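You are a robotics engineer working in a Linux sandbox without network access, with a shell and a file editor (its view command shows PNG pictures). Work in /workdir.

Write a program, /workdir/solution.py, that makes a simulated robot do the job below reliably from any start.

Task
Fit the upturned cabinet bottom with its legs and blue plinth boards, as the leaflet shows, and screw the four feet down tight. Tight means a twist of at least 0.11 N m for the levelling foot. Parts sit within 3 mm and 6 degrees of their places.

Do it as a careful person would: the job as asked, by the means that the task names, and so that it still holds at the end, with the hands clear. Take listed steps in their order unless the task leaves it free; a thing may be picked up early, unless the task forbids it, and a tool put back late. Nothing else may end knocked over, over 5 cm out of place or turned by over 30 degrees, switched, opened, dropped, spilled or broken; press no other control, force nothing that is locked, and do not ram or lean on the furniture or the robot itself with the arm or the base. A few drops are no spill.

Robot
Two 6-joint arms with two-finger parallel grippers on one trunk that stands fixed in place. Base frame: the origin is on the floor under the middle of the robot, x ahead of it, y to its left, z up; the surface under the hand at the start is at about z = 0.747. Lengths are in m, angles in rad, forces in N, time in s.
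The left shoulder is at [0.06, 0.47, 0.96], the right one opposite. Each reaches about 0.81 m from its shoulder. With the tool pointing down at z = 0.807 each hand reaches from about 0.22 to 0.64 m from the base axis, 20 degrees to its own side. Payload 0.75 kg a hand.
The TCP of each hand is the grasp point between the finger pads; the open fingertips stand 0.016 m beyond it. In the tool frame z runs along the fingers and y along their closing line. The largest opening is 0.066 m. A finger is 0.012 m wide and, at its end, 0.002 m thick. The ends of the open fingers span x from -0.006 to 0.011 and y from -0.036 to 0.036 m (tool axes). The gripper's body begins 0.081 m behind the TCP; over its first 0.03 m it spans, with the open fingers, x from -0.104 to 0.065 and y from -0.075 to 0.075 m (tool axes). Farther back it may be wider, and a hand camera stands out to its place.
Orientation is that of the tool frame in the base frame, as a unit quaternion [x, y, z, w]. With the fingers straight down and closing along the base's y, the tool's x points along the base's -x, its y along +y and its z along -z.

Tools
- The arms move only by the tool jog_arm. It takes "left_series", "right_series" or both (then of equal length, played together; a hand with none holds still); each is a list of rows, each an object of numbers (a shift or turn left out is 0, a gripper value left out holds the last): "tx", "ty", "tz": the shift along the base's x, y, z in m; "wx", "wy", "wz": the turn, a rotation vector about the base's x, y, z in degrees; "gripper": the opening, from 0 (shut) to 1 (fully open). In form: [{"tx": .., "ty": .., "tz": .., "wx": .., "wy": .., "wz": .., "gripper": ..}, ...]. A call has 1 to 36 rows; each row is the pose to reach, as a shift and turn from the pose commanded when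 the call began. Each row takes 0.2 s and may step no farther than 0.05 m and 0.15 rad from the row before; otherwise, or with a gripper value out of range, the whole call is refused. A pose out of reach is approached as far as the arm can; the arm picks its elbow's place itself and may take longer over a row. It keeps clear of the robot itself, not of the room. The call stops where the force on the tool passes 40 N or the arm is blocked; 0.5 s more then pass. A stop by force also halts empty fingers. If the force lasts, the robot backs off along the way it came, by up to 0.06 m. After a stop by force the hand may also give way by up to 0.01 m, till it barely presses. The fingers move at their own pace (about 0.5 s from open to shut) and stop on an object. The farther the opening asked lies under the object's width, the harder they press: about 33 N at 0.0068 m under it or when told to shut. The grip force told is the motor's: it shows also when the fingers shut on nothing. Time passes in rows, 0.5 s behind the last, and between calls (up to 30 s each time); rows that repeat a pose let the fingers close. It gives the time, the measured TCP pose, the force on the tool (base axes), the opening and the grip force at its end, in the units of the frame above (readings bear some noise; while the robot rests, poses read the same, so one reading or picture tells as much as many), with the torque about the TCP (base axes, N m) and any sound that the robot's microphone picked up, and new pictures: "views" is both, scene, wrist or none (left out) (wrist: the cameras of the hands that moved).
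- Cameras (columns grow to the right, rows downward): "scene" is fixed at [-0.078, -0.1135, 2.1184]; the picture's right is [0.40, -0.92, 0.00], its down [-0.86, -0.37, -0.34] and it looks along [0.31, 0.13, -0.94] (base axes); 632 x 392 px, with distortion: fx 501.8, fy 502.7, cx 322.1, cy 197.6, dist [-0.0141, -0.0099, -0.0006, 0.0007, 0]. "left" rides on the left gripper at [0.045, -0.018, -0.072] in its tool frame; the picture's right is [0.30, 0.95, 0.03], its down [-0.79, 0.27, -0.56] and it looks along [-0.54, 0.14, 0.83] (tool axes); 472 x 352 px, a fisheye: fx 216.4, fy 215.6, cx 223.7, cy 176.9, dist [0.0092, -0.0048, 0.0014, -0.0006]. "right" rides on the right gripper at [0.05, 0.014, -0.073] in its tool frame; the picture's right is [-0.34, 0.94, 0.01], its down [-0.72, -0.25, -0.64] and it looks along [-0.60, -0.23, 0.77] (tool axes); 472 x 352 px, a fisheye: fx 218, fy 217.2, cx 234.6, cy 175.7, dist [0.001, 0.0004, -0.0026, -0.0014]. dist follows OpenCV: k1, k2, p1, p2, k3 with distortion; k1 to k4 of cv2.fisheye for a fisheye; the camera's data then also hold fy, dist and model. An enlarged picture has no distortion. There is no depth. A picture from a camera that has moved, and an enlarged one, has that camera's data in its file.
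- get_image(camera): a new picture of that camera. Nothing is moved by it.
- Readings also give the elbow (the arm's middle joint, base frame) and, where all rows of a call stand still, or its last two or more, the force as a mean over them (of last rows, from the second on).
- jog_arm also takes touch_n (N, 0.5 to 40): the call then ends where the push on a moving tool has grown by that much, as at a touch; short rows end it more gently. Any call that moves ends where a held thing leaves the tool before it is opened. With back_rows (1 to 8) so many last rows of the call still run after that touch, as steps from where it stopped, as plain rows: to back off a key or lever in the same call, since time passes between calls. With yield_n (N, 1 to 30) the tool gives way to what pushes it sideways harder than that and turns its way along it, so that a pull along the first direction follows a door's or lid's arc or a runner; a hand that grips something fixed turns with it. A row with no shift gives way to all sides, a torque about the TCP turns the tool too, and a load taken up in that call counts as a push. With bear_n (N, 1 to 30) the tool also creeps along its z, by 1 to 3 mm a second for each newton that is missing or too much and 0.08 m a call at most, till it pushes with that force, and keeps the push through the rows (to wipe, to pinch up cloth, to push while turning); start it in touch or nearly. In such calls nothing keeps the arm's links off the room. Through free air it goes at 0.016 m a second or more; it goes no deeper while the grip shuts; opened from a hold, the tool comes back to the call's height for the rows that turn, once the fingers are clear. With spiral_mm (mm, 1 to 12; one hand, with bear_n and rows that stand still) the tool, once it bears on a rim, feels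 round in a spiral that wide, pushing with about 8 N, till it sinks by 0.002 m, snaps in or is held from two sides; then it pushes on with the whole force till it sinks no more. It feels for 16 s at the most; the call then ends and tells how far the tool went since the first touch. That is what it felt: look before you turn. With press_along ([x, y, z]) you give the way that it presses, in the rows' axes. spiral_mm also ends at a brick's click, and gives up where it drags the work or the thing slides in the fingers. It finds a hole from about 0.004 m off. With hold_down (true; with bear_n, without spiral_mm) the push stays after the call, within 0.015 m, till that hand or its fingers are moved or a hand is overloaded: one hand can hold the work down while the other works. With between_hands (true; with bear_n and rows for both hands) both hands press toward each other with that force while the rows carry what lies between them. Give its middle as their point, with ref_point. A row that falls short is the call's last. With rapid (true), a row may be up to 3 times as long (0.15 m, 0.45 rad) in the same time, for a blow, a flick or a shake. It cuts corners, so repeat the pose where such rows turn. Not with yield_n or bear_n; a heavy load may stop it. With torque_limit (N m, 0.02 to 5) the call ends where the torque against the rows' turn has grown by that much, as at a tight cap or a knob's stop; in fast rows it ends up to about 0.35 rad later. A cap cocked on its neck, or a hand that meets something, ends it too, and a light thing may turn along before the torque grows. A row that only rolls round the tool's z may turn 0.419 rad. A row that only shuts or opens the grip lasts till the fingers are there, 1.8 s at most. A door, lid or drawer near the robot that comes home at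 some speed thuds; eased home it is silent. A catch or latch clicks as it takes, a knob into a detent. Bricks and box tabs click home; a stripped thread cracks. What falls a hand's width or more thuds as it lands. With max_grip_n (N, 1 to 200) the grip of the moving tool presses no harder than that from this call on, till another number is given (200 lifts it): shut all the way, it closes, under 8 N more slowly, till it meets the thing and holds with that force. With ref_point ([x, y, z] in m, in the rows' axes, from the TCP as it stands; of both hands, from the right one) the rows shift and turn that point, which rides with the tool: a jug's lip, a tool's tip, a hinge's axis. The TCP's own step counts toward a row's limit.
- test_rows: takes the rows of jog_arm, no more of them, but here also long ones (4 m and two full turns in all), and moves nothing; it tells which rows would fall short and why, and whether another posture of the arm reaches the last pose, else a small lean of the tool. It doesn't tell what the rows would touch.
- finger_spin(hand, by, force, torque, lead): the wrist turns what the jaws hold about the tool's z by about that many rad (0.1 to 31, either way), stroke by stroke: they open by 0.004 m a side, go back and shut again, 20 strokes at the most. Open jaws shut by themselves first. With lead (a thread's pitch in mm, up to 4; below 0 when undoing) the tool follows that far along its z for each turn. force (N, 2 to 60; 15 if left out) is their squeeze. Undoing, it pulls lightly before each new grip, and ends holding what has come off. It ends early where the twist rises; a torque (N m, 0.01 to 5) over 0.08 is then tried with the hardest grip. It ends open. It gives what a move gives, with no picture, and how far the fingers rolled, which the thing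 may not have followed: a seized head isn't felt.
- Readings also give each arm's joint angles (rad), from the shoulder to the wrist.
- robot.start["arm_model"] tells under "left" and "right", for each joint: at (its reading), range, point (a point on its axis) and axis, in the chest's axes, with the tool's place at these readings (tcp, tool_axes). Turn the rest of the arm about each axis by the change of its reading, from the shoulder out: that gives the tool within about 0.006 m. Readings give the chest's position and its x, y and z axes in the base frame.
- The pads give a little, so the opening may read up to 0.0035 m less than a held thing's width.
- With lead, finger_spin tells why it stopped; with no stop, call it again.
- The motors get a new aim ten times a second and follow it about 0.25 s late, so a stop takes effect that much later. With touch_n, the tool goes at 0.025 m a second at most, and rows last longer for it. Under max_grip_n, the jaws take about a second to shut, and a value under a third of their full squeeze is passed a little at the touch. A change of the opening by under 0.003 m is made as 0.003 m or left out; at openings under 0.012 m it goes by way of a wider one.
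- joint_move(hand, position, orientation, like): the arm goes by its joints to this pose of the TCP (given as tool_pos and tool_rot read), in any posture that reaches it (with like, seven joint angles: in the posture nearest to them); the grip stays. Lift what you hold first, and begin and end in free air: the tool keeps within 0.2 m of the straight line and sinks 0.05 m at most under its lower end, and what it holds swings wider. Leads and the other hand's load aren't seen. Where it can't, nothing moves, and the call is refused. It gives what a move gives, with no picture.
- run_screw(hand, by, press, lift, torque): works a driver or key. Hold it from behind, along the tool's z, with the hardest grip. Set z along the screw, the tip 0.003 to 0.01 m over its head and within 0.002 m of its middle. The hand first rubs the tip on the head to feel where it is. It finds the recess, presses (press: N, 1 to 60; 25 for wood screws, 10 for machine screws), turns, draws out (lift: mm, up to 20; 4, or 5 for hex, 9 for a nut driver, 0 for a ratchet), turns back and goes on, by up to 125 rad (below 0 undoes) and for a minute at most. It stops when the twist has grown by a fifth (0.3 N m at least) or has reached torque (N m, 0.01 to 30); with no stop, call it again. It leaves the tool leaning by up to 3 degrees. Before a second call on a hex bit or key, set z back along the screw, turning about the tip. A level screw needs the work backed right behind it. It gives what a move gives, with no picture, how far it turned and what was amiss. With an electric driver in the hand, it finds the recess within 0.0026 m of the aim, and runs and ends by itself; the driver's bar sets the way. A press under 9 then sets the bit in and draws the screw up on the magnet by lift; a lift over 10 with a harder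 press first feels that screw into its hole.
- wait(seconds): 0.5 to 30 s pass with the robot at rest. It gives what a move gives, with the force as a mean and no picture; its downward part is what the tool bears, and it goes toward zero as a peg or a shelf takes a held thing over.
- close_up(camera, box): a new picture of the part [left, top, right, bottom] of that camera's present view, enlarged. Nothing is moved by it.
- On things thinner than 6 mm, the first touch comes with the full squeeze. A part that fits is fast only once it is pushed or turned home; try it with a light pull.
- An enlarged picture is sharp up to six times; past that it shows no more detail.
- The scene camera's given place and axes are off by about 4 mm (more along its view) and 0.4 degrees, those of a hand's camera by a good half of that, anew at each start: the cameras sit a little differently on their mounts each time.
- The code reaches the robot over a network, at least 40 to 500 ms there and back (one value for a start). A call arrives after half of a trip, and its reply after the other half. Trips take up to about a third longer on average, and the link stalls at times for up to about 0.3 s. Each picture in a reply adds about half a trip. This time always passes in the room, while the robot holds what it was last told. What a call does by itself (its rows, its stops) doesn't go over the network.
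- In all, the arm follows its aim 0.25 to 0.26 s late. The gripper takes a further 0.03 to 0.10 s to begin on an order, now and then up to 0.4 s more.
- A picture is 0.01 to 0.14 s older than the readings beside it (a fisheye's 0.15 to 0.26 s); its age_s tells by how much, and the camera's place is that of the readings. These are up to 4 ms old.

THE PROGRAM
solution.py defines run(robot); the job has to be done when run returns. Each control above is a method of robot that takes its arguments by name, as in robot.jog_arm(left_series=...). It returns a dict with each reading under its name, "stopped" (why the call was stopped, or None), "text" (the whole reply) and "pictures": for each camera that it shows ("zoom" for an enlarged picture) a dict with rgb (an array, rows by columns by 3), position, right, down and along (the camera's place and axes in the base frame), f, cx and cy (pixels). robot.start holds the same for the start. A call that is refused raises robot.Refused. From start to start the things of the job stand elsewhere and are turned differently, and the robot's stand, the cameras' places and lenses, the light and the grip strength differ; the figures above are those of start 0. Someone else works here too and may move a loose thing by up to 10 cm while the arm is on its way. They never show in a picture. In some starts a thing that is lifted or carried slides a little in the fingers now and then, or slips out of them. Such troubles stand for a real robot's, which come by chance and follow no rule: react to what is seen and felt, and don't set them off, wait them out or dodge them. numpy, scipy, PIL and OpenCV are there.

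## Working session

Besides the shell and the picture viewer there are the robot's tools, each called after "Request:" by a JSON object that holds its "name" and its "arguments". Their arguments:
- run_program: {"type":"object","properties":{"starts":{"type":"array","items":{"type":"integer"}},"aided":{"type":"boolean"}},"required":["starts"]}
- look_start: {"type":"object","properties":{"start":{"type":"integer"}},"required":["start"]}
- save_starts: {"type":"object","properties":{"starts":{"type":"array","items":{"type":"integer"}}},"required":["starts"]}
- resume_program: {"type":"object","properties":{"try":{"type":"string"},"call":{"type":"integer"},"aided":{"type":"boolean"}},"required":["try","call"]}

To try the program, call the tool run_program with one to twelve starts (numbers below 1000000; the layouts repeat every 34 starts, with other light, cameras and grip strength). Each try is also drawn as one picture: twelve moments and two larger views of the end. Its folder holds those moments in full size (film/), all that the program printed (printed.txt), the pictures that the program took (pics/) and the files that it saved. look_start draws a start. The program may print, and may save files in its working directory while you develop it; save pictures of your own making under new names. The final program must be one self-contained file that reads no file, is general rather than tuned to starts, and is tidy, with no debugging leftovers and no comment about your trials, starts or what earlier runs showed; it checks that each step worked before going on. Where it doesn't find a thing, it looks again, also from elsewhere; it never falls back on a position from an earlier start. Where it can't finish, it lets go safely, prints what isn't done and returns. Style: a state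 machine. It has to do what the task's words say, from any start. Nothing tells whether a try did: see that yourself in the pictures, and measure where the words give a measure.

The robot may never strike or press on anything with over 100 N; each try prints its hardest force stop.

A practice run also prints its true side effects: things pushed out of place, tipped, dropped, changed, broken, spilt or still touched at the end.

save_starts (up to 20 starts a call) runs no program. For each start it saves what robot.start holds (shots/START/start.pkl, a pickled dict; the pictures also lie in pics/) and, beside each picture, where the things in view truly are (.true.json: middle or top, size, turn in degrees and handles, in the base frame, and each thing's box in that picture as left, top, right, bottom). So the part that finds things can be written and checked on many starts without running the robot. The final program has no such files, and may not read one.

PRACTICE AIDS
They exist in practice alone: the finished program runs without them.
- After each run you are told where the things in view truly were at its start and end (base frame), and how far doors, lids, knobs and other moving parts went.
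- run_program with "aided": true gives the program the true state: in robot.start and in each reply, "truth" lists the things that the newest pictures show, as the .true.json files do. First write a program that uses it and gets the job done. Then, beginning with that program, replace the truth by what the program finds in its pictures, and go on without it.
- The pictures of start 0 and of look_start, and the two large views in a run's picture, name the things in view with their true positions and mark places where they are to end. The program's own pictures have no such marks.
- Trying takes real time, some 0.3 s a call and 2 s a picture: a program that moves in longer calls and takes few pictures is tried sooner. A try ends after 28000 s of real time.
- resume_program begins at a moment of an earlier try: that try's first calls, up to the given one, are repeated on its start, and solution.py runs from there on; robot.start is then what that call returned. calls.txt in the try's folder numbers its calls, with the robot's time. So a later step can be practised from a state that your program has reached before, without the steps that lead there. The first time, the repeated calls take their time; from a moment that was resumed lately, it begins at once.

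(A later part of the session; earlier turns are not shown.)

```bash
cd /workdir && cat src/d_kin.py src/e_arm.py
```

```text
# ---------------------------------------------------------------- the arms' kinematics

class Chain:
    """One arm. Its angles are heading, shoulder lift, elbow bend, forearm roll, wrist bend and spin."""

    SOFTNESS = np.array([3.2, 3.2, 2.4, 14, 9.5, 14]) * 1e-3

    def __init__(self, model, chest):
        points = np.array(model['point']) + chest
        self.shoulder = points[1]
        self.upper = norm(points[3] - points[1])
        self.fore = norm(points[5] - points[3])
        self.hand = norm(np.array(model['tcp']) + chest - points[5])
        self.reach = self.upper + self.fore - 6 * MM
        self.low = np.array([-2.6, -0.6, 0.0, -1.9, 0.3, -2.95])
        self.high = np.array([2.6, 2.6, 2.6, 1.9, 2.1, 2.95])

    def wrist(self, T):
        return T[..., :3, 3] - self.hand * T[..., :3, 2]

    def angles(self, T):
        """Inverse kinematics with the elbow up; a pose out of reach gets the stretched arm."""
        w = self.wrist(T) - self.shoulder
        a, b = self.upper, self.fore
        d = np.clip(norm(w), 0.05, a + b - 1e-6)
        head = heading(w)
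        bend = np.arccos((d * d - a * a - b * b) / (2 * a * b))
        lift = np.arctan2(w[..., 2], norm(w[..., :2])) + np.arctan2(b * np.sin(bend), a + b * np.cos(bend))
        forearm = rot(head[..., None] * Z) @ rot((bend - lift)[..., None] * Y)
        M = np.swapaxes(forearm, -1, -2) @ T[..., :3, :3]
        pitch = np.arccos(np.clip(M[..., 0, 2], -1, 1))
        roll = np.arctan2(M[..., 1, 2], -M[..., 2, 2])
        spin = np.arctan2(M[..., 0, 1], -M[..., 0, 0])
        return np.stack([head, lift, bend, roll, pitch, spin], -1)

    def links(self, q):
        """The frames at the six joints, their axes, and the tool's pose."""
        q = np.asarray(q, float)
        frames, axes = [], []
        T = shift(self.shoulder)
        for i, (length, axis) in enumerate(((0, Z), (0, -Y), (self.upper, Y), (self.fore, X), (0, Y), (0, X))):
            T = T @ shift(length * X) @ turn(q[..., i, None] * axis)
            frames.append(T)
            axes.append(T[..., :3, :3] @ axis)
        return np.stack(frames, -3), np.stack(axes, -2), T @ shift(self.hand * X) @ turn(np.pi / 2 * Y)

    def tool(self, q):
        return self.links(q)[2]

    def sag(self, q):
        """How far the arm's own weight pulls each joint from its command."""
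        frames, axes, T = self.links(q)
        joints = frames[..., :3, 3]
        masses = ((0.8, 1, (joints[..., 1, :] + joints[..., 2, :]) / 2),
                  (0.6, 2, (joints[..., 2, :] + joints[..., 3, :]) / 2),
                  (0.9, 5, at(T, (-0.01, 0, -0.11))))
        torque = sum(mass * (np.arange(6) <= last) * (np.cross(p[..., None, :] - joints, -9.8 * Z) * axes).sum(-1)
                     for mass, last, p in masses)
        return torque * self.SOFTNESS

    def levers(self, T, point):
        """How a point of the tool moves with each joint."""
        frames, axes, T = self.links(self.angles(T))
        return np.cross(axes, at(T, point) - frames[:, :3, 3])

    def wrist_step(self, T, point, error, way):
        """The turns of the wrist's joints that undo an error across the way and about it."""
        axes = self.links(self.angles(T))[1]
        slope = np.c_[np.cross(way, self.levers(T, point)), axes @ way][3:].T
        return np.r_[0, 0, 0, np.linalg.lstsq(slope, np.r_[np.cross(way, error[:3]), error[3:] @ way], rcond=None)[0]]

    def slack(self, T):
        """How far, in metres of reach, a pose lies inside what the arm can do."""
        q = self.angles(T)
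        limits = 0.2 * np.minimum(q - self.low, self.high - q)[..., [0, 1, 3, 4, 5]].min(-1)
        distance = norm(self.wrist(T) - self.shoulder)
        return np.minimum(np.minimum(self.reach - distance, distance - 0.2), limits)


SLIDE = covariance([15 * MM, 15 * MM, MM], [0.004, 0.004, 0.05])


class Calibration:
    """Kalman filter for what lies between an arm's readings and the world that the cameras see.

    The state holds the joints' offsets, the pose of the stand, that of the camera on its
    bracket, and a remainder that only lasts while the arm stays where it is."""

    LASTING = np.r_[0.025, 0.015, 0.015, 0.045, 0.045, 0.04, [7 * MM] * 3, [0.007] * 3, [0.4 * MM] * 3, [0.003] * 3]
    PASSING = np.array([1.5, 1.5, 2.0, 4.0, 4.0, 5.0]) * 1e-3
    PIVOT = np.array([0.45, 0.1, 0.78])

    def __init__(self, chain, mount):
        self.chain, self.mount = chain, mount
        self.reset()

    def reset(self):
        self.state = np.zeros(24)
        self.spread = np.diag(np.r_[self.LASTING, self.PASSING] ** 2)

    def tool(self, reading, state=None):
        x = self.state if state is None else state
        q = self.chain.angles(reading)
        T = self.chain.tool(q + x[..., :6] + x[..., 18:]) @ inv(self.chain.tool(q)) @ reading
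        return nudge(T, x[..., 6:12], self.PIVOT)

    def bracket(self, state=None):
        return nudge(self.mount, (self.state if state is None else state)[..., 12:18])

    def camera(self, reading, state=None):
        return self.tool(reading, state) @ self.bracket(state)

    def reading_for(self, T, rounds=4):
        reading = T
        for _ in range(rounds):
            reading = reading @ inv(self.tool(reading)) @ T
        return reading

    def moved(self, joint_change):
        keep = np.r_[np.ones(18), np.full(6, np.exp(-norm(joint_change) / 0.5 - 0.02))]
        self.state = self.state * keep
        self.spread = self.spread * np.outer(keep, keep)
        self.spread[18:, 18:] += np.diag(self.PASSING ** 2 * (1 - keep[18:] ** 2))

    def loosen(self):
        """Allows for the kit having slid on the table."""
        self.spread[6:12, 6:12] += SLIDE

    def slope(self, reading, pivot):
        cameras = self.camera(reading, self.state + 1e-5 * np.eye(24))
        return gap(self.camera(reading), cameras, pivot).T / 1e-5

    def doubt(self, reading, pivot):
        """The covariance of where the camera sees a thing at the pivot."""
        H = self.slope(reading, pivot)
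        return H @ self.spread @ H.T

    def update(self, reading, camera, noise, pivot):
        """Takes in a measured pose of the camera; gives the surprise in standard deviations."""
        start = self.state
        for _ in range(3):
            H = self.slope(reading, pivot)
            expected = H @ self.spread @ H.T + noise
            gain = self.spread @ H.T @ np.linalg.inv(expected)
            surprise = gap(self.camera(reading), camera, pivot) + H @ (self.state - start)
            self.state = start + gain @ surprise
        self.spread = (np.eye(24) - gain @ H) @ self.spread
        self.spread = (self.spread + self.spread.T) / 2
        return np.linalg.solve(np.linalg.cholesky(expected), surprise)


# ---------------------------------------------------------------- one arm with its gripper and camera

FULL_OPEN = 0.066
DOWN = np.diag([-1.0, 1.0, -1.0])
DEAD_BAND = np.array([4.5, 11.5, 7.0, 2.3, 1.0, 6.0]) * 1e-3

# The ends of a finger's straight edges in millimetres, in the tool's frame with y counted from the pad.
FINGER_EDGES = np.array([[(-1.53, 0, 15.01), (-27.18, 7.01, -56.71)], [(-1.5, 0, 15.62), (8.0, 0, 15.74)],
                         [(8.55, 1.75, 15.41), (17.24, 20.81, -28.21)], [(1.08, 2.12, -5.17), (-17.66, 7.17, -57.69)],
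                         [(2.76, 2.22, -5.39), (10.69, 6.05, -44.87)], [(-16.0, 7.07, -56.01), (3.0, 7.21, -56.02)]])


def finger_wires(width):
    rows = []
    for side in (-1, 1):
        for a, b in (FINGER_EDGES * MM + width / 2 * Y) * [1, side, 1]:
            points = a + np.outer(spaced(0.08, 0.92, min(0.14, 2.5 * MM / norm(b - a))), b - a)
            rows.append(rows_of(points, unit(b - a), -side * Y, -side * Y, 0))
    return Shape(edges=np.vstack(rows), faces=rows_of([(0.05, 0, -0.07)], Z, ANY))


def finger_section(z):
    """Lowest x, highest x and thickness of a finger at this place along the tool."""
    d = 16 * MM - z
    return -2 * MM - 0.35 * d, 9.5 * MM + 0.23 * d, min(2.2 * MM + 0.43 * d, 30 * MM)


def finger_solids(width):
    solids = Solids()
    ends = np.array([16, 10, 3, -5, -15, -27, -42, -60]) * MM
    for z1, z0 in zip(ends, ends[1:]):
        x0, x1, thick = finger_section(z0)
        for side in (-1, 1):
            solids += Solids.box((x0, side * (width / 2 + (16 * MM - z1) / 11), z0),
                                 (x1, side * (width / 2 + thick), z1 + MM))
    for side in (-1, 1):
        solids += Solids.box((-15 * MM, side * (width / 2 + 2 * MM), -81 * MM), (15 * MM, side * 75 * MM, -57 * MM))
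    return solids


class Arm:
    """Moves one hand to poses given in the world that the cameras see."""

    def __init__(self, robot, side):
        self.robot, self.side, self.other = robot, side, None
        start = robot.start
        self.chain = Chain(start['arm_model'][side], np.array(start['chest position']))
        self.play, self.load, self.held = np.zeros(6), 0.0, None
        self.reading = self._read(start)
        self.told_mount = inv(self.reading) @ View(start['pictures'][side]).T
        self.calibration = Calibration(self.chain, self.told_mount)
        self._absorb(start)
        self._anchor()
        self.lens = self._view(start['pictures'][side])

    def _read(self, reply):
        return pose(Rotation.from_quat(reply[self.side + '_tool_rot']).as_matrix(), reply[self.side + '_tool_pos'])

    def _absorb(self, reply):
        before, self.reading = self.reading, self._read(reply)
        self.calibration.moved(self.chain.angles(self.reading) - self.chain.angles(before))
        self.clock, self.width = reply['clock'], reply[self.side + '_gripper_width']
        self.force = np.array(reply[self.side + '_force'])
        self.torque = np.array(reply[self.side + '_torque'])

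    @property
    def T(self):
        return self.calibration.tool(self.reading)

    @property
    def camera(self):
        return self.calibration.camera(self.reading)

    def slack(self, T):
        return self.chain.slack(self.calibration.reading_for(T))

    def _command(self, q, play):
        return self.chain.tool(q + play - self.chain.sag(q))

    def _anchor(self):
        """Takes the place where the arm has come to rest as the one that it was sent to."""
        self.aim = self.chain.angles(self.reading)
        self.command = self._command(self.aim, self.play)

    def jog(self, steps, width=None, **options):
        """Plays rows given as steps from the present command, and keeps track of that command."""
        rows = [dict(zip(('tx', 'ty', 'tz', 'wx', 'wy', 'wz'), map(float, np.r_[s[:3], s[3:] / DEG]))) for s in steps]
        if width is not None:
            rows[0]['gripper'] = float(np.clip(width / FULL_OPEN, 0, 1))
        reply = self.robot.jog_arm(**{self.side + '_series': rows}, **options)
        self._absorb(reply)
        self.command = nudge(self.command, np.asarray(steps[-1], float))
        if reply['stopped']:
            self.other._absorb(reply)
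            for arm in (self, self.other):
                arm.play, arm.load = arm.play / 2, 0.0
                arm._anchor()
        return reply

    def follow(self, joints, width=None, free=True, **options):
        """Moves through these joint readings, making up for the joints' friction and sag."""
        plays = [self.play]
        for change in np.diff(np.r_[[self.aim], joints], axis=0):
            plays.append(np.clip(plays[-1] + 8 * change, -DEAD_BAND, DEAD_BAND))
        path = [self.command]
        for command in self._command(joints, np.array(plays[1:])):
            last, step = path[-1], gap(path[-1], command)
            n = int(np.ceil(max(norm(step[:3]) / 0.048, norm(step[3:]) / 0.145, 0.1)))
            path += [nudge(last, step * i / n) for i in range(1, n + 1)]
        for i in range(1, len(path), 36):
            reply = self.jog(gap(self.command, np.array(path[i:i + 36])), width, **options)
            if reply['stopped']:
                return reply
        self.play, self.aim = plays[-1], self.chain.angles(self.reading) if free else joints[-1]
        if free:
            error = gap(self.chain.tool(joints[-1]), self.reading)
            self.command = nudge(self.command, (0.7 if norm(error[:3]) < 4 * MM else 0.9) * error)
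        return reply

    def joints(self, T):
        return self.chain.angles(self.calibration.reading_for(T))

    def straight(self, T, pace, start=None):
        """The joint readings along a straight line to a pose, at so much a row."""
        here = self.T if start is None else start
        step = gap(here, T)
        n = int(np.ceil(max(norm(step[:3]) / pace, norm(step[3:]) / min(0.12, 8 * pace), 0.1)))
        return self.joints(nudge(here, np.outer(np.arange(1, n + 1) / n, step)))

    def swing(self, T, riders, level, width=None):
        """Goes to a pose by the joints, keeping these points of the tool over a level on the way."""
        def raised(poses):
            return shift(np.maximum(level - apply(poses, riders)[..., 2].min(-1), 0)[..., None] * Z) @ poses
        here = self.T
        a, b = self.joints(raised(here)), self.joints(raised(T))
        n = int(abs(b - a) @ [17, 17, 12, 6, 6, 7] / 1.3) + 1
        across = self.calibration.tool(self.chain.tool(a + np.outer(np.arange(1, n + 1) / n, b - a)))
        return self.follow(np.r_[self.straight(raised(here), 0.02), self.joints(raised(across)),
                                 self.straight(T, 0.02, raised(T))], width)

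    def vantage(self, target, distance, yaw):
        """A pose from which the camera has the target in the part of its picture that the fingers leave free."""
        mount = self.calibration.mount
        outward = rot(heading(target - self.chain.shoulder) * Z) @ -Y
        R = rot(np.outer(np.arange(0, 61, 5) * DEG, outward)) @ rot(yaw * Z) @ DOWN
        poses = pose(R, target - R @ at(mount, distance * unit(np.array([0, -0.33, 1]))))
        return poses[np.minimum(self.slack(poses), 0.015).argmax()]

    def line(self, T, pace=0.02, width=None, **options):
        return self.follow(self.straight(T, pace), width, **options)

    def poise(self, T, way=-Z, point=(0, 0, 0), tries=3):
        """Comes to a pose with every joint already turning as it will along the way beyond."""
        q = self.joints(T)
        onward = self.joints(shift(5 * MM * way) @ T) - q
        run_up = onward + np.where(onward < -2e-4, -1, 1) * (0.4 * DEAD_BAND + 0.003)
        for _ in range(tries):
            lead_in = self.straight(self.chain.tool(q - run_up) @ inv(self.chain.tool(q)) @ T, 0.015)[:-1]
            if self.follow(np.r_[lead_in, q - np.outer([1, 1, 0.6, 0.3, 0, 0], run_up)])['stopped']:
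                break
            error = gap(self.T, T, at(self.T, point))
            if norm(np.cross(error[:3], way)) < 1.8 * MM and abs(error[:3] @ way) < 2.5 * MM and norm(error[3:]) < 0.7 * DEG:
                break
        self._anchor()

    def trim(self, T, way=-Z, point=(0, 0, 0), within=0.3 * MM, tries=3):
        """Brings a point of the tool onto its line by the wrist alone, whose joints have little friction."""
        for _ in range(tries):
            error = gap(self.T, T, at(self.T, point))
            if not within < np.hypot(norm(np.cross(error[:3], way)), 0.06 * error[3:] @ way) < 6 * MM:
                break
            self.follow(np.array([self.aim + self.chain.wrist_step(self.reading, point, error, way)]), free=False)
        self._anchor()

    def push(self, distance, point, force, step):
        """Goes so far down, pressing harder where it is held up, up to this force.

        Each joint is led by what the force bends it, so that nothing is shoved sideways."""
        T = shift(-distance * Z) @ self.T
        levers = self.chain.levers(T, point) @ -Z
        bend, steering = levers * self.chain.SOFTNESS, np.zeros(6)
        stiffness = 1 / (levers @ bend)
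        for _ in range(40):
            left = (at(self.T, point) - at(T, point))[2]
            if self.load >= force or left < 0.5 * MM:
                break
            stride, held_up = min(step, (force - self.load) / stiffness + MM, left + MM), min(self.load / 4, 0.6)
            q = self.joints(shift((left - (1 - held_up) * stride) * Z) @ T)
            q = q + steering + bend * (self.load + stiffness * held_up * stride)
            if self.follow(np.array([q, q]), free=False)['stopped']:
                break
            error = gap(self.T, T, at(self.T, point))
            self.load = max(0.0, self.load + stiffness * (stride - left - error[2]))
            if self.load < 2:
                steering += 0.5 * self.chain.wrist_step(self.reading, point, error, Z)

    def wind(self, poses, point, force, **options):
        """Goes through these poses while bearing down on a point of the tool with this force."""
        bend = np.array([self.chain.levers(T, point) @ -Z for T in poses]) * self.chain.SOFTNESS
        return self.follow(self.joints(poses) + force * bend, free=False, **options)

    def relax(self):
        """Stops pressing, and stays where it is."""
        self.play, self.load, self.aim = np.zeros(6), 0.0, self.chain.angles(self.reading)
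        self.jog(np.outer([0.33, 0.67, 1], gap(self.command, self._command(self.aim, self.play))))

    def grip(self, width, **options):
        return self.jog(np.zeros((2, 6)), width, **options)

    @property
    def carried(self):
        """The pose of the part in the hand; held is that pose as the camera sees it."""
        return self.camera @ self.held

    def tool_for(self, T):
        return T @ inv(self.held) @ inv(self.calibration.bracket())

    def _view(self, picture):
        view = View(picture)
        view.arm = self
        view.reading = self.reading = view.T @ inv(self.told_mount)
        view.shade(finger_solids(self.width).moved(inv(self.calibration.bracket())))
        view.T = self.camera
        return view

    def look(self):
        self.lens = self._view(self.robot.get_image(camera=self.side)['pictures'][self.side])
        return self.lens

    def gauge(self):
        """Measures by the fingers how the camera truly sits on the hand; tells whether it saw them."""
        view = self.look()
        view.T, view.riders = self.told_mount, Solids()
        fit = search(finger_wires(self.width), pose(), [view], covariance(2.7 * MM, 0.005), tries=8000)
        if fit.score > 0.72:
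            self.calibration.mount = inv(fit.T) @ self.told_mount
        return fit.score > 0.72

    def zoom(self, points, margin=12):
        """An enlarged picture that holds these points."""
        self.lens.T = self.camera
        uv = np.clip(self.lens.project(points), 0, self.lens.size)
        half = np.clip((uv.max(0) - uv.min(0)).max() / 2 + margin, 60, 172)
        middle = np.clip((uv.max(0) + uv.min(0)) / 2, half, self.lens.size - half)
        box = [int(c) for c in np.r_[middle - half, middle + half]]
        return self._view(self.robot.close_up(camera=self.side, box=box)['pictures']['zoom'])
```

```bash
cd /workdir && cat src/f_plan.py src/h_kit.py
```

```text
# ---------------------------------------------------------------- room to move, grasps and regrasps

STROKE_STEP = 4 * DEG


class Terrain:
    """A map of heights that tells how far points are from whatever stands on the table."""

    CELL = 1.5 * MM
    CORNER = np.array([0.05, -0.75])
    RADII = np.array([0, 1, 2, 3, 4, 6, 8, 11]) * CELL

    def __init__(self, solids, ground):
        self.height = np.full((620, 1100), ground, np.float32)
        for T, half, is_round in zip(solids.T, solids.half, solids.is_round):
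            extent = abs(T[:2, :3]) @ half
            low, high = self._cells(T[:2, 3] - extent), self._cells(T[:2, 3] + extent) + 1
            window = self.height[low[0]:high[0], low[1]:high[1]]
            xy = (np.stack(np.indices(window.shape), -1) + low) * self.CELL + self.CORNER
            p, up = (xy - T[:2, 3]) @ T[:2, :3], np.where(abs(T[2, :3]) < 1e-6, 1e-6, T[2, :3])
            a, b = (-half - 0.3 * MM - p) / up, (half + 0.3 * MM - p) / up
            top = np.maximum(a, b).min(-1)
            hit = np.minimum(a, b).max(-1) < top
            if is_round and abs(up[2]) > 0.98:
                hit &= norm(p[..., :2]) < half[0] + MM
            np.maximum(window, np.where(hit, top + T[2, 3], 0), out=window, casting='unsafe')
        sizes = np.rint(2 * self.RADII / self.CELL).astype(int) + 1
        self.grown = np.stack([cv2.dilate(self.height, cv2.getStructuringElement(cv2.MORPH_ELLIPSE, (n, n)))
                               for n in sizes], -1)

    def _cells(self, xy):
        return np.clip(np.rint((xy - self.CORNER) / self.CELL).astype(int), 0, np.array(self.height.shape) - 1)

    def heights(self, points):
        ij = self._cells(points[..., :2])
        return self.grown[ij[..., 0], ij[..., 1]]

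    def clearance(self, points):
        above = points[..., 2:].astype(np.float32) - self.heights(points)
        beside = np.sqrt((np.maximum(above, 0) ** 2 + self.RADII.astype(np.float32) ** 2).min(-1))
        return np.where(above[..., 0] < 0, above[..., 0], beside)


def hand_points(width):
    """Points on the fingers and the gripper's body, and the room that each of them needs."""
    points = []
    for z in np.array([16, 10, 3, -5, -14, -24, -35, -47, -60, -75]) * MM:
        x0, x1, thick = finger_section(max(z, -60 * MM))
        points += [(x, side * (width / 2 + y), z) for x in (x0, (x0 + x1) / 2, x1)
                   for y in (0, thick) for side in (-1, 1)]
    for x0, x1, y, z0, z1 in np.array([(-35, 35, 75, -111, -81), (-104, -35, 35, -150, -81),
                                       (35, 68, 33, -111, -59), (-38, 38, 38, -230, -150)]) * MM:
        xs, ys = (np.linspace(a, b, int((b - a) / 0.017) + 2) for a, b in ((x0, x1), (-y, y)))
        points += [(a, b, z1) for a in xs for b in ys]
        points += [(a, b, z0) for a in (x0, x1) for b in (-y, 0, y)]
    points = np.array(points)
    return points, np.interp(-points[:, 2], [-0.016, 0.03, 0.07], [1.0 * MM, 2.0 * MM, 5 * MM])


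def way_in(T):
    """The steepest way down that lies in the plane of the finger pads."""
    return unit(T[2, 1] * T[:3, 1] - Z)


class Grasps:
    """The ways to hold one kind of part: the tool's poses in the part's frame, and their costs."""

    def __init__(self, kind, shape, k):
        d, pad = DIM, np.array([2, 0, 12] if kind == 'foot' else [3, 0, 7]) * MM
        if kind == 'socket':
            width, axes, spots = 2 * d['cup'], (X, Y), [((0, 0, 17.5), 0)]
        elif kind == 'leg':
            width, axes, spots = 2 * d['leg'], (X, Y), [((0, 0, 54), 0), ((0, 0, 38), 0.5), ((0, 0, 17), 0.8)]
        elif kind == 'foot':
            width, spots = 2 * d['foot_r'], [((0, 0, 6), 0)]
            axes = [rot(i * np.pi / 12 * Z) @ X for i in range(12)]
        else:
            offsets = (0, 15, 30) if kind == 'short' else (0, 20, 40, 75, 105)
            width, axes = 2 * d['board'], (Y,)
            spots = [((s * x, 0, 53), (x / 45) ** 2) for x in offsets for s in ((-1, 1) if x else (1,))]
        self.width = width * k * MM
        self.opening = min(self.width + 16 * MM, FULL_OPEN)
        poses, costs = [], []
        leans = np.arange(-180, 180, 7.5) if kind in ('socket', 'leg', 'foot') else np.arange(-60, 61, 7.5)
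        for (spot, cost), axis, side, lean in itertools.product(spots, axes, (-1, 1), leans):
            R = np.c_[np.cross(side * axis, -Z), side * axis, -Z] @ rot(lean * DEG * Y)
            poses.append(pose(R, np.array(spot) * k * MM - R @ pad))
            costs.append(cost)
        poses = np.array(poses)
        clear = shape.solids.distance(apply(poses, hand_points(self.width + 3 * MM)[0])).min(1) > 0.5 * MM
        self.poses, self.costs = poses[clear], np.array(costs)[clear]


def pose_costs(arm, tools, terrain, opening, rise=0.05):
    """How awkward it is for an arm to bring its open hand to each of these poses from so far above."""
    shape, tools = tools.shape[:-2], tools.reshape(-1, 4, 4)
    costs = np.full(len(tools), np.inf)
    lean = np.arccos(np.clip(-tools[:, 2, 2], -1, 1))
    index = np.flatnonzero((lean < 62 * DEG) & (abs(tools[:, 2, 1]) < 0.8)
                           & (norm(arm.chain.wrist(tools) - arm.chain.shoulder) < arm.chain.reach + 0.03))
    if not len(index):
        return costs.reshape(shape)
    readings = arm.calibration.reading_for(tools[index], rounds=1)
    slack = np.minimum(arm.chain.slack(readings), arm.chain.slack(shift(rise * Z) @ readings) + 3 * MM)
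    spin = arm.chain.angles(readings)[:, 5]
    index, spin, slack = index[slack > 0], spin[slack > 0], slack[slack > 0]
    points, needs = hand_points(opening)
    room = np.concatenate([np.zeros(0)] + [(terrain.clearance(apply(tools[index[i:i + 2000]], points)) - needs).min(1)
                                           for i in range(0, len(index), 2000)])
    costs[index] = np.where(room < 0, np.inf, (lean[index] / (30 * DEG)) ** 2 + 0.03 * spin ** 2
                            + 2 * np.maximum(1 - room / (4 * MM), 0) ** 2 + 2 * np.maximum(1 - slack / 0.015, 0) ** 2)
    return costs.reshape(shape)


class Move:
    """One arm takes a part with this grasp and puts it at the goal; final tells a place from a stop on the way."""

    def __init__(self, cost, arm, grasp, goal, final):
        self.cost, self.arm, self.grasp, self.goal, self.final = cost, arm, grasp, goal, final


def cost_table(arms, grasps, poses, terrain, opening, rise=0.05):
    """A row of costs for each pose of a part, with a column for each arm and grasp."""
    tools = poses[:, None] @ grasps.poses
    return np.hstack([pose_costs(arm, tools, terrain, opening, rise) + grasps.costs / 2 for arm in arms])


def plan_move(arms, grasps, start, goals, ends, stops=(), between=None, tolls=None):
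    """The first move of the cheapest way to one of the goals, if need be by way of stops.

    start, ends and between are the cost tables of the part's present pose, the goals and the stops."""
    poses, onward = goals, 1.5 * ends
    if len(stops):
        remaining = np.full(len(between), np.inf)
        for _ in range(3):
            by_grasp = np.minimum(onward.min(0), (between + remaining[:, None]).min(0))
            remaining = (between + by_grasp).min(1) + tolls
        poses, onward = np.r_[goals, stops], np.r_[onward, between + remaining[:, None]]
    i, j = np.unravel_index((onward + start).argmin(), onward.shape)
    count = len(grasps.poses)
    return Move(onward[i, j] + start[j], arms[j // count], grasps.poses[j % count], poses[i], i < len(goals))


def sweep(T, axis, angles):
    """The poses that T passes in turning clockwise about the upright line through a point."""
    return nudge(T, np.outer(angles, np.r_[0, 0, 0, -Z]), axis)


def run_lengths(good):
    """For each place round a circle: how many good places follow one another from there on."""
    return np.cumprod([np.roll(good, -i, 0) for i in range(len(good))], 0).sum(0)


def longest_stroke(arm, T, axis, terrain, opening):
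    """The first pose and the angle of the longest sweep that the hand at pose T can make."""
    tools = sweep(T, axis, np.arange(0, 2 * np.pi - 1e-6, STROKE_STEP))
    lengths = run_lengths(np.isfinite(pose_costs(arm, tools, terrain, opening, 0.035)) & (arm.slack(tools) > 5 * MM))
    return tools[lengths.argmax()], (lengths.max() - 1) * STROKE_STEP


def resting_places(kind, shape, P, k, terrain, lying):
    """Free places on the kit board where a part can be put down, and the cost of using each."""
    flat = [(np.eye(3), 0.0 if kind != 'socket' else 3.0)]
    if lying and kind in ('leg', 'foot'):
        flat.append((rot(np.pi / 2 * X), 1.0))
    yaws = np.arange(0, 360, 30) * DEG
    spots = [(x, y) for x in range(-360, 361, 16) for y in (-120, -60, -20, 0, 20, 60, 114, 145, 176)]
    points = thin(shape.points, 120)
    poses, costs = [], []
    for (R, cost), level in itertools.product(flat, (0, MAT_Z)):
        turned = shape.points @ R.T
        low = turned[:, 2].min()
        sole = thin(shape.points[turned[:, 2] < low + 2.5 * MM], 16)
        centre = (turned.min(0) + turned.max(0)) / 2 * [1, 1, 0] + low * Z
        local = pose(t=np.c_[spots, np.full(len(spots), level)] * k * MM)[:, None] @ turn(np.outer(yaws, Z))
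        T = (P @ local @ pose(R, -centre)).reshape(-1, 4, 4)
        ground = (T @ np.r_[sole[0], 1])[:, 2, None]
        body = apply(T, points)
        free = (terrain.heights(body)[..., 4] < np.maximum(body[..., 2] - 4 * MM, ground + 3 * MM)).all(1)
        borne = (terrain.heights(apply(T, sole * 1.3))[..., 0] > ground - 3 * MM).all(1)
        poses.append(T[free & borne])
        costs.append(np.full(len(poses[-1]), cost))
    if kind == 'socket':
        T = np.array([P @ pose(rot(yaw * Z), np.array([x, 145, -4]) * k * MM)
                      for x in range(-120, 121, 15) for yaw in (0, np.pi)])
        free = (terrain.heights(apply(T, points))[..., 4] < T[:, 2, 3, None] + 3 * MM).all(1)
        poses.append(T[free])
        costs.append(np.zeros(free.sum()))
    poses, costs = np.concatenate(poses), np.concatenate(costs)
    index = np.argsort(norm(poses[:, :2, 3] - [0.33, 0]) + np.random.default_rng(0).uniform(0, 0.25, len(poses))
                       + 0.02 * costs)[:160]
    return poses[index], costs[index] + 3.0


# ---------------------------------------------------------------- what is known of the work

class Part:
    """A loose part: its pose, and the evidence on which it was found."""

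    def __init__(self, kind, T, evidence):
        self.kind, self.T, self.evidence = kind, T, evidence


class Slot:
    """Where a part belongs: its pose on the panel, how many turns of it fit, how deep it goes in,
    and the point of the part that enters first."""

    def __init__(self, name, kind, place, yaw, turns, depth, lead=(0, 0, 0)):
        self.name, self.kind, self.turns = name, kind, turns
        self.place, self.yaw, self.depth, self.lead = np.array(place, float), yaw, depth, np.array(lead, float)
        self.rise = 85 if kind in ('long', 'short') else depth + 25
        self.done = False


def list_slots():
    """The leaflet's steps in their order, each with its far row first."""
    d = DIM
    sides, rows = ((1, 'left'), (-1, 'right')), ((-1, 'far'), (1, 'near'))
    corners = [(f'{row} {side}', i * d['leg_x'], j * d['leg_y']) for j, row in rows for i, side in sides]
    leg_top = d['floor_z'] + d['leg_z']
    return ([Slot(n + ' socket', 'socket', (x, y, 0), 0, 2, d['dowel_z'], (0, 0, -d['dowel_z'])) for n, x, y in corners]
            + [Slot(n + ' leg', 'leg', (x, y, d['floor_z']), 0, 4, d['cup_z'] - d['floor_z']) for n, x, y in corners]
            + [Slot(n + ' long board', 'long', (0, j * (d['leg_y'] + d['collar_y']), 0), np.pi * (j > 0), 1,
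                    leg_top - d['collar_low'], (0, d['collar_y'], d['collar_low'])) for j, n in rows]
            + [Slot(n + ' short board', 'short', (i * d['groove_x'], 0, 0), np.pi / 2, 2, d['board_z']) for i, n in sides]
            + [Slot(n + ' foot', 'foot', (x, y, leg_top), 0, 24, d['stem_z'], (0, 0, -d['stem_z']))
               for n, x, y in corners])


class Kit:
    """The panel's pose P, the kit's scale k, the slots and the loose parts.

    Letdowns note where a part was not found or could not be taken, and with which pose of the hand."""

    def __init__(self):
        self.models = build_shapes(DIM)
        self.slots, self.loose, self.letdowns = list_slots(), [], []
        self.settle(pose(), 0.96)

    def settle(self, P, k):
        self.P, self.k = P, k
        self.shapes = {kind: shape.scaled(k * MM) for kind, shape in self.models.items()}
        self.leaflet = leaflet().scaled(k * MM).moved(P)
        self.fittings = kit_fittings().scaled(k * MM).moved(P) + self.leaflet
        self._templates, self._grasps = {}, {}

    def template(self, kind):
        if kind not in self._templates:
            self._templates[kind] = Template(self.shapes[kind])
        return self._templates[kind]

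    def grasps(self, kind):
        if kind not in self._grasps:
            self._grasps[kind] = Grasps(kind, self.shapes[kind], self.k)
        return self._grasps[kind]

    def point(self, x, y, z=0):
        return at(self.P, np.array([x, y, z]) * self.k * MM)

    def middle(self, part):
        return at(part.T, self.shapes[part.kind].middle)

    def homes(self, slot):
        """The poses in which a part is right in this slot."""
        yaws = slot.yaw + np.arange(slot.turns) * 2 * np.pi / slot.turns
        return self.P @ pose(rot(np.outer(yaws, Z)), slot.place * self.k * MM)

    def misfit(self, slot, T):
        """The step from the nearest right pose in a slot to this one."""
        homes = self.homes(slot)
        steps = gap(homes, T, at(homes, self.shapes[slot.kind].middle))
        return steps[norm(steps[:, 3:]).argmin()]

    def work(self):
        """The panel with all that is fitted, as one shape."""
        fitted = [self.shapes[s.kind].moved(inv(self.P) @ self.homes(s)[0]) for s in self.slots if s.done]
        return sum(fitted, self.shapes['panel'])

    def loose_solids(self, but=None):
        return sum((self.shapes[p.kind].solids.moved(p.T) for p in self.loose if p is not but), Solids())

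    def solids(self, but=None):
        return self.fittings + self.work().solids.moved(self.P) + self.loose_solids(but)

    def terrain(self, but=None):
        return Terrain(self.solids(but), self.point(0, 0, TABLE_Z)[2])

    def depth_in_ground(self, points):
        x, y, z = np.moveaxis(apply(inv(self.P), points), -1, 0) / (self.k * MM)
        return (np.where((abs(x) < 375) & (abs(y - 25) < 160), MAT_Z, TABLE_Z) - z) * MM

    def missing(self):
        """How many parts of each kind are needed but not found."""
        counts = {kind: 0 for kind in Scout.WORTH}
        for slot in self.slots:
            counts[slot.kind] += not slot.done
        for part in self.loose:
            counts[part.kind] -= 1
        return counts

    def letdowns_near(self, kind, poses):
        middles = at(poses, self.shapes[kind].middle)
        return sum(1.0 * (norm(middles - spot) < 0.02) for which, spot, _ in self.letdowns if which == kind)

    def shunning(self, tools):
        """Added costs for poses of the hand that are like one that has failed."""
        steps = [gap(tool, tools) for _, _, tool in self.letdowns]
        return sum(3.0 * ((norm(s[:, :3]) < 0.015) & (norm(s[:, 3:]) < 0.4)) for s in steps) + np.zeros(len(tools))
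```

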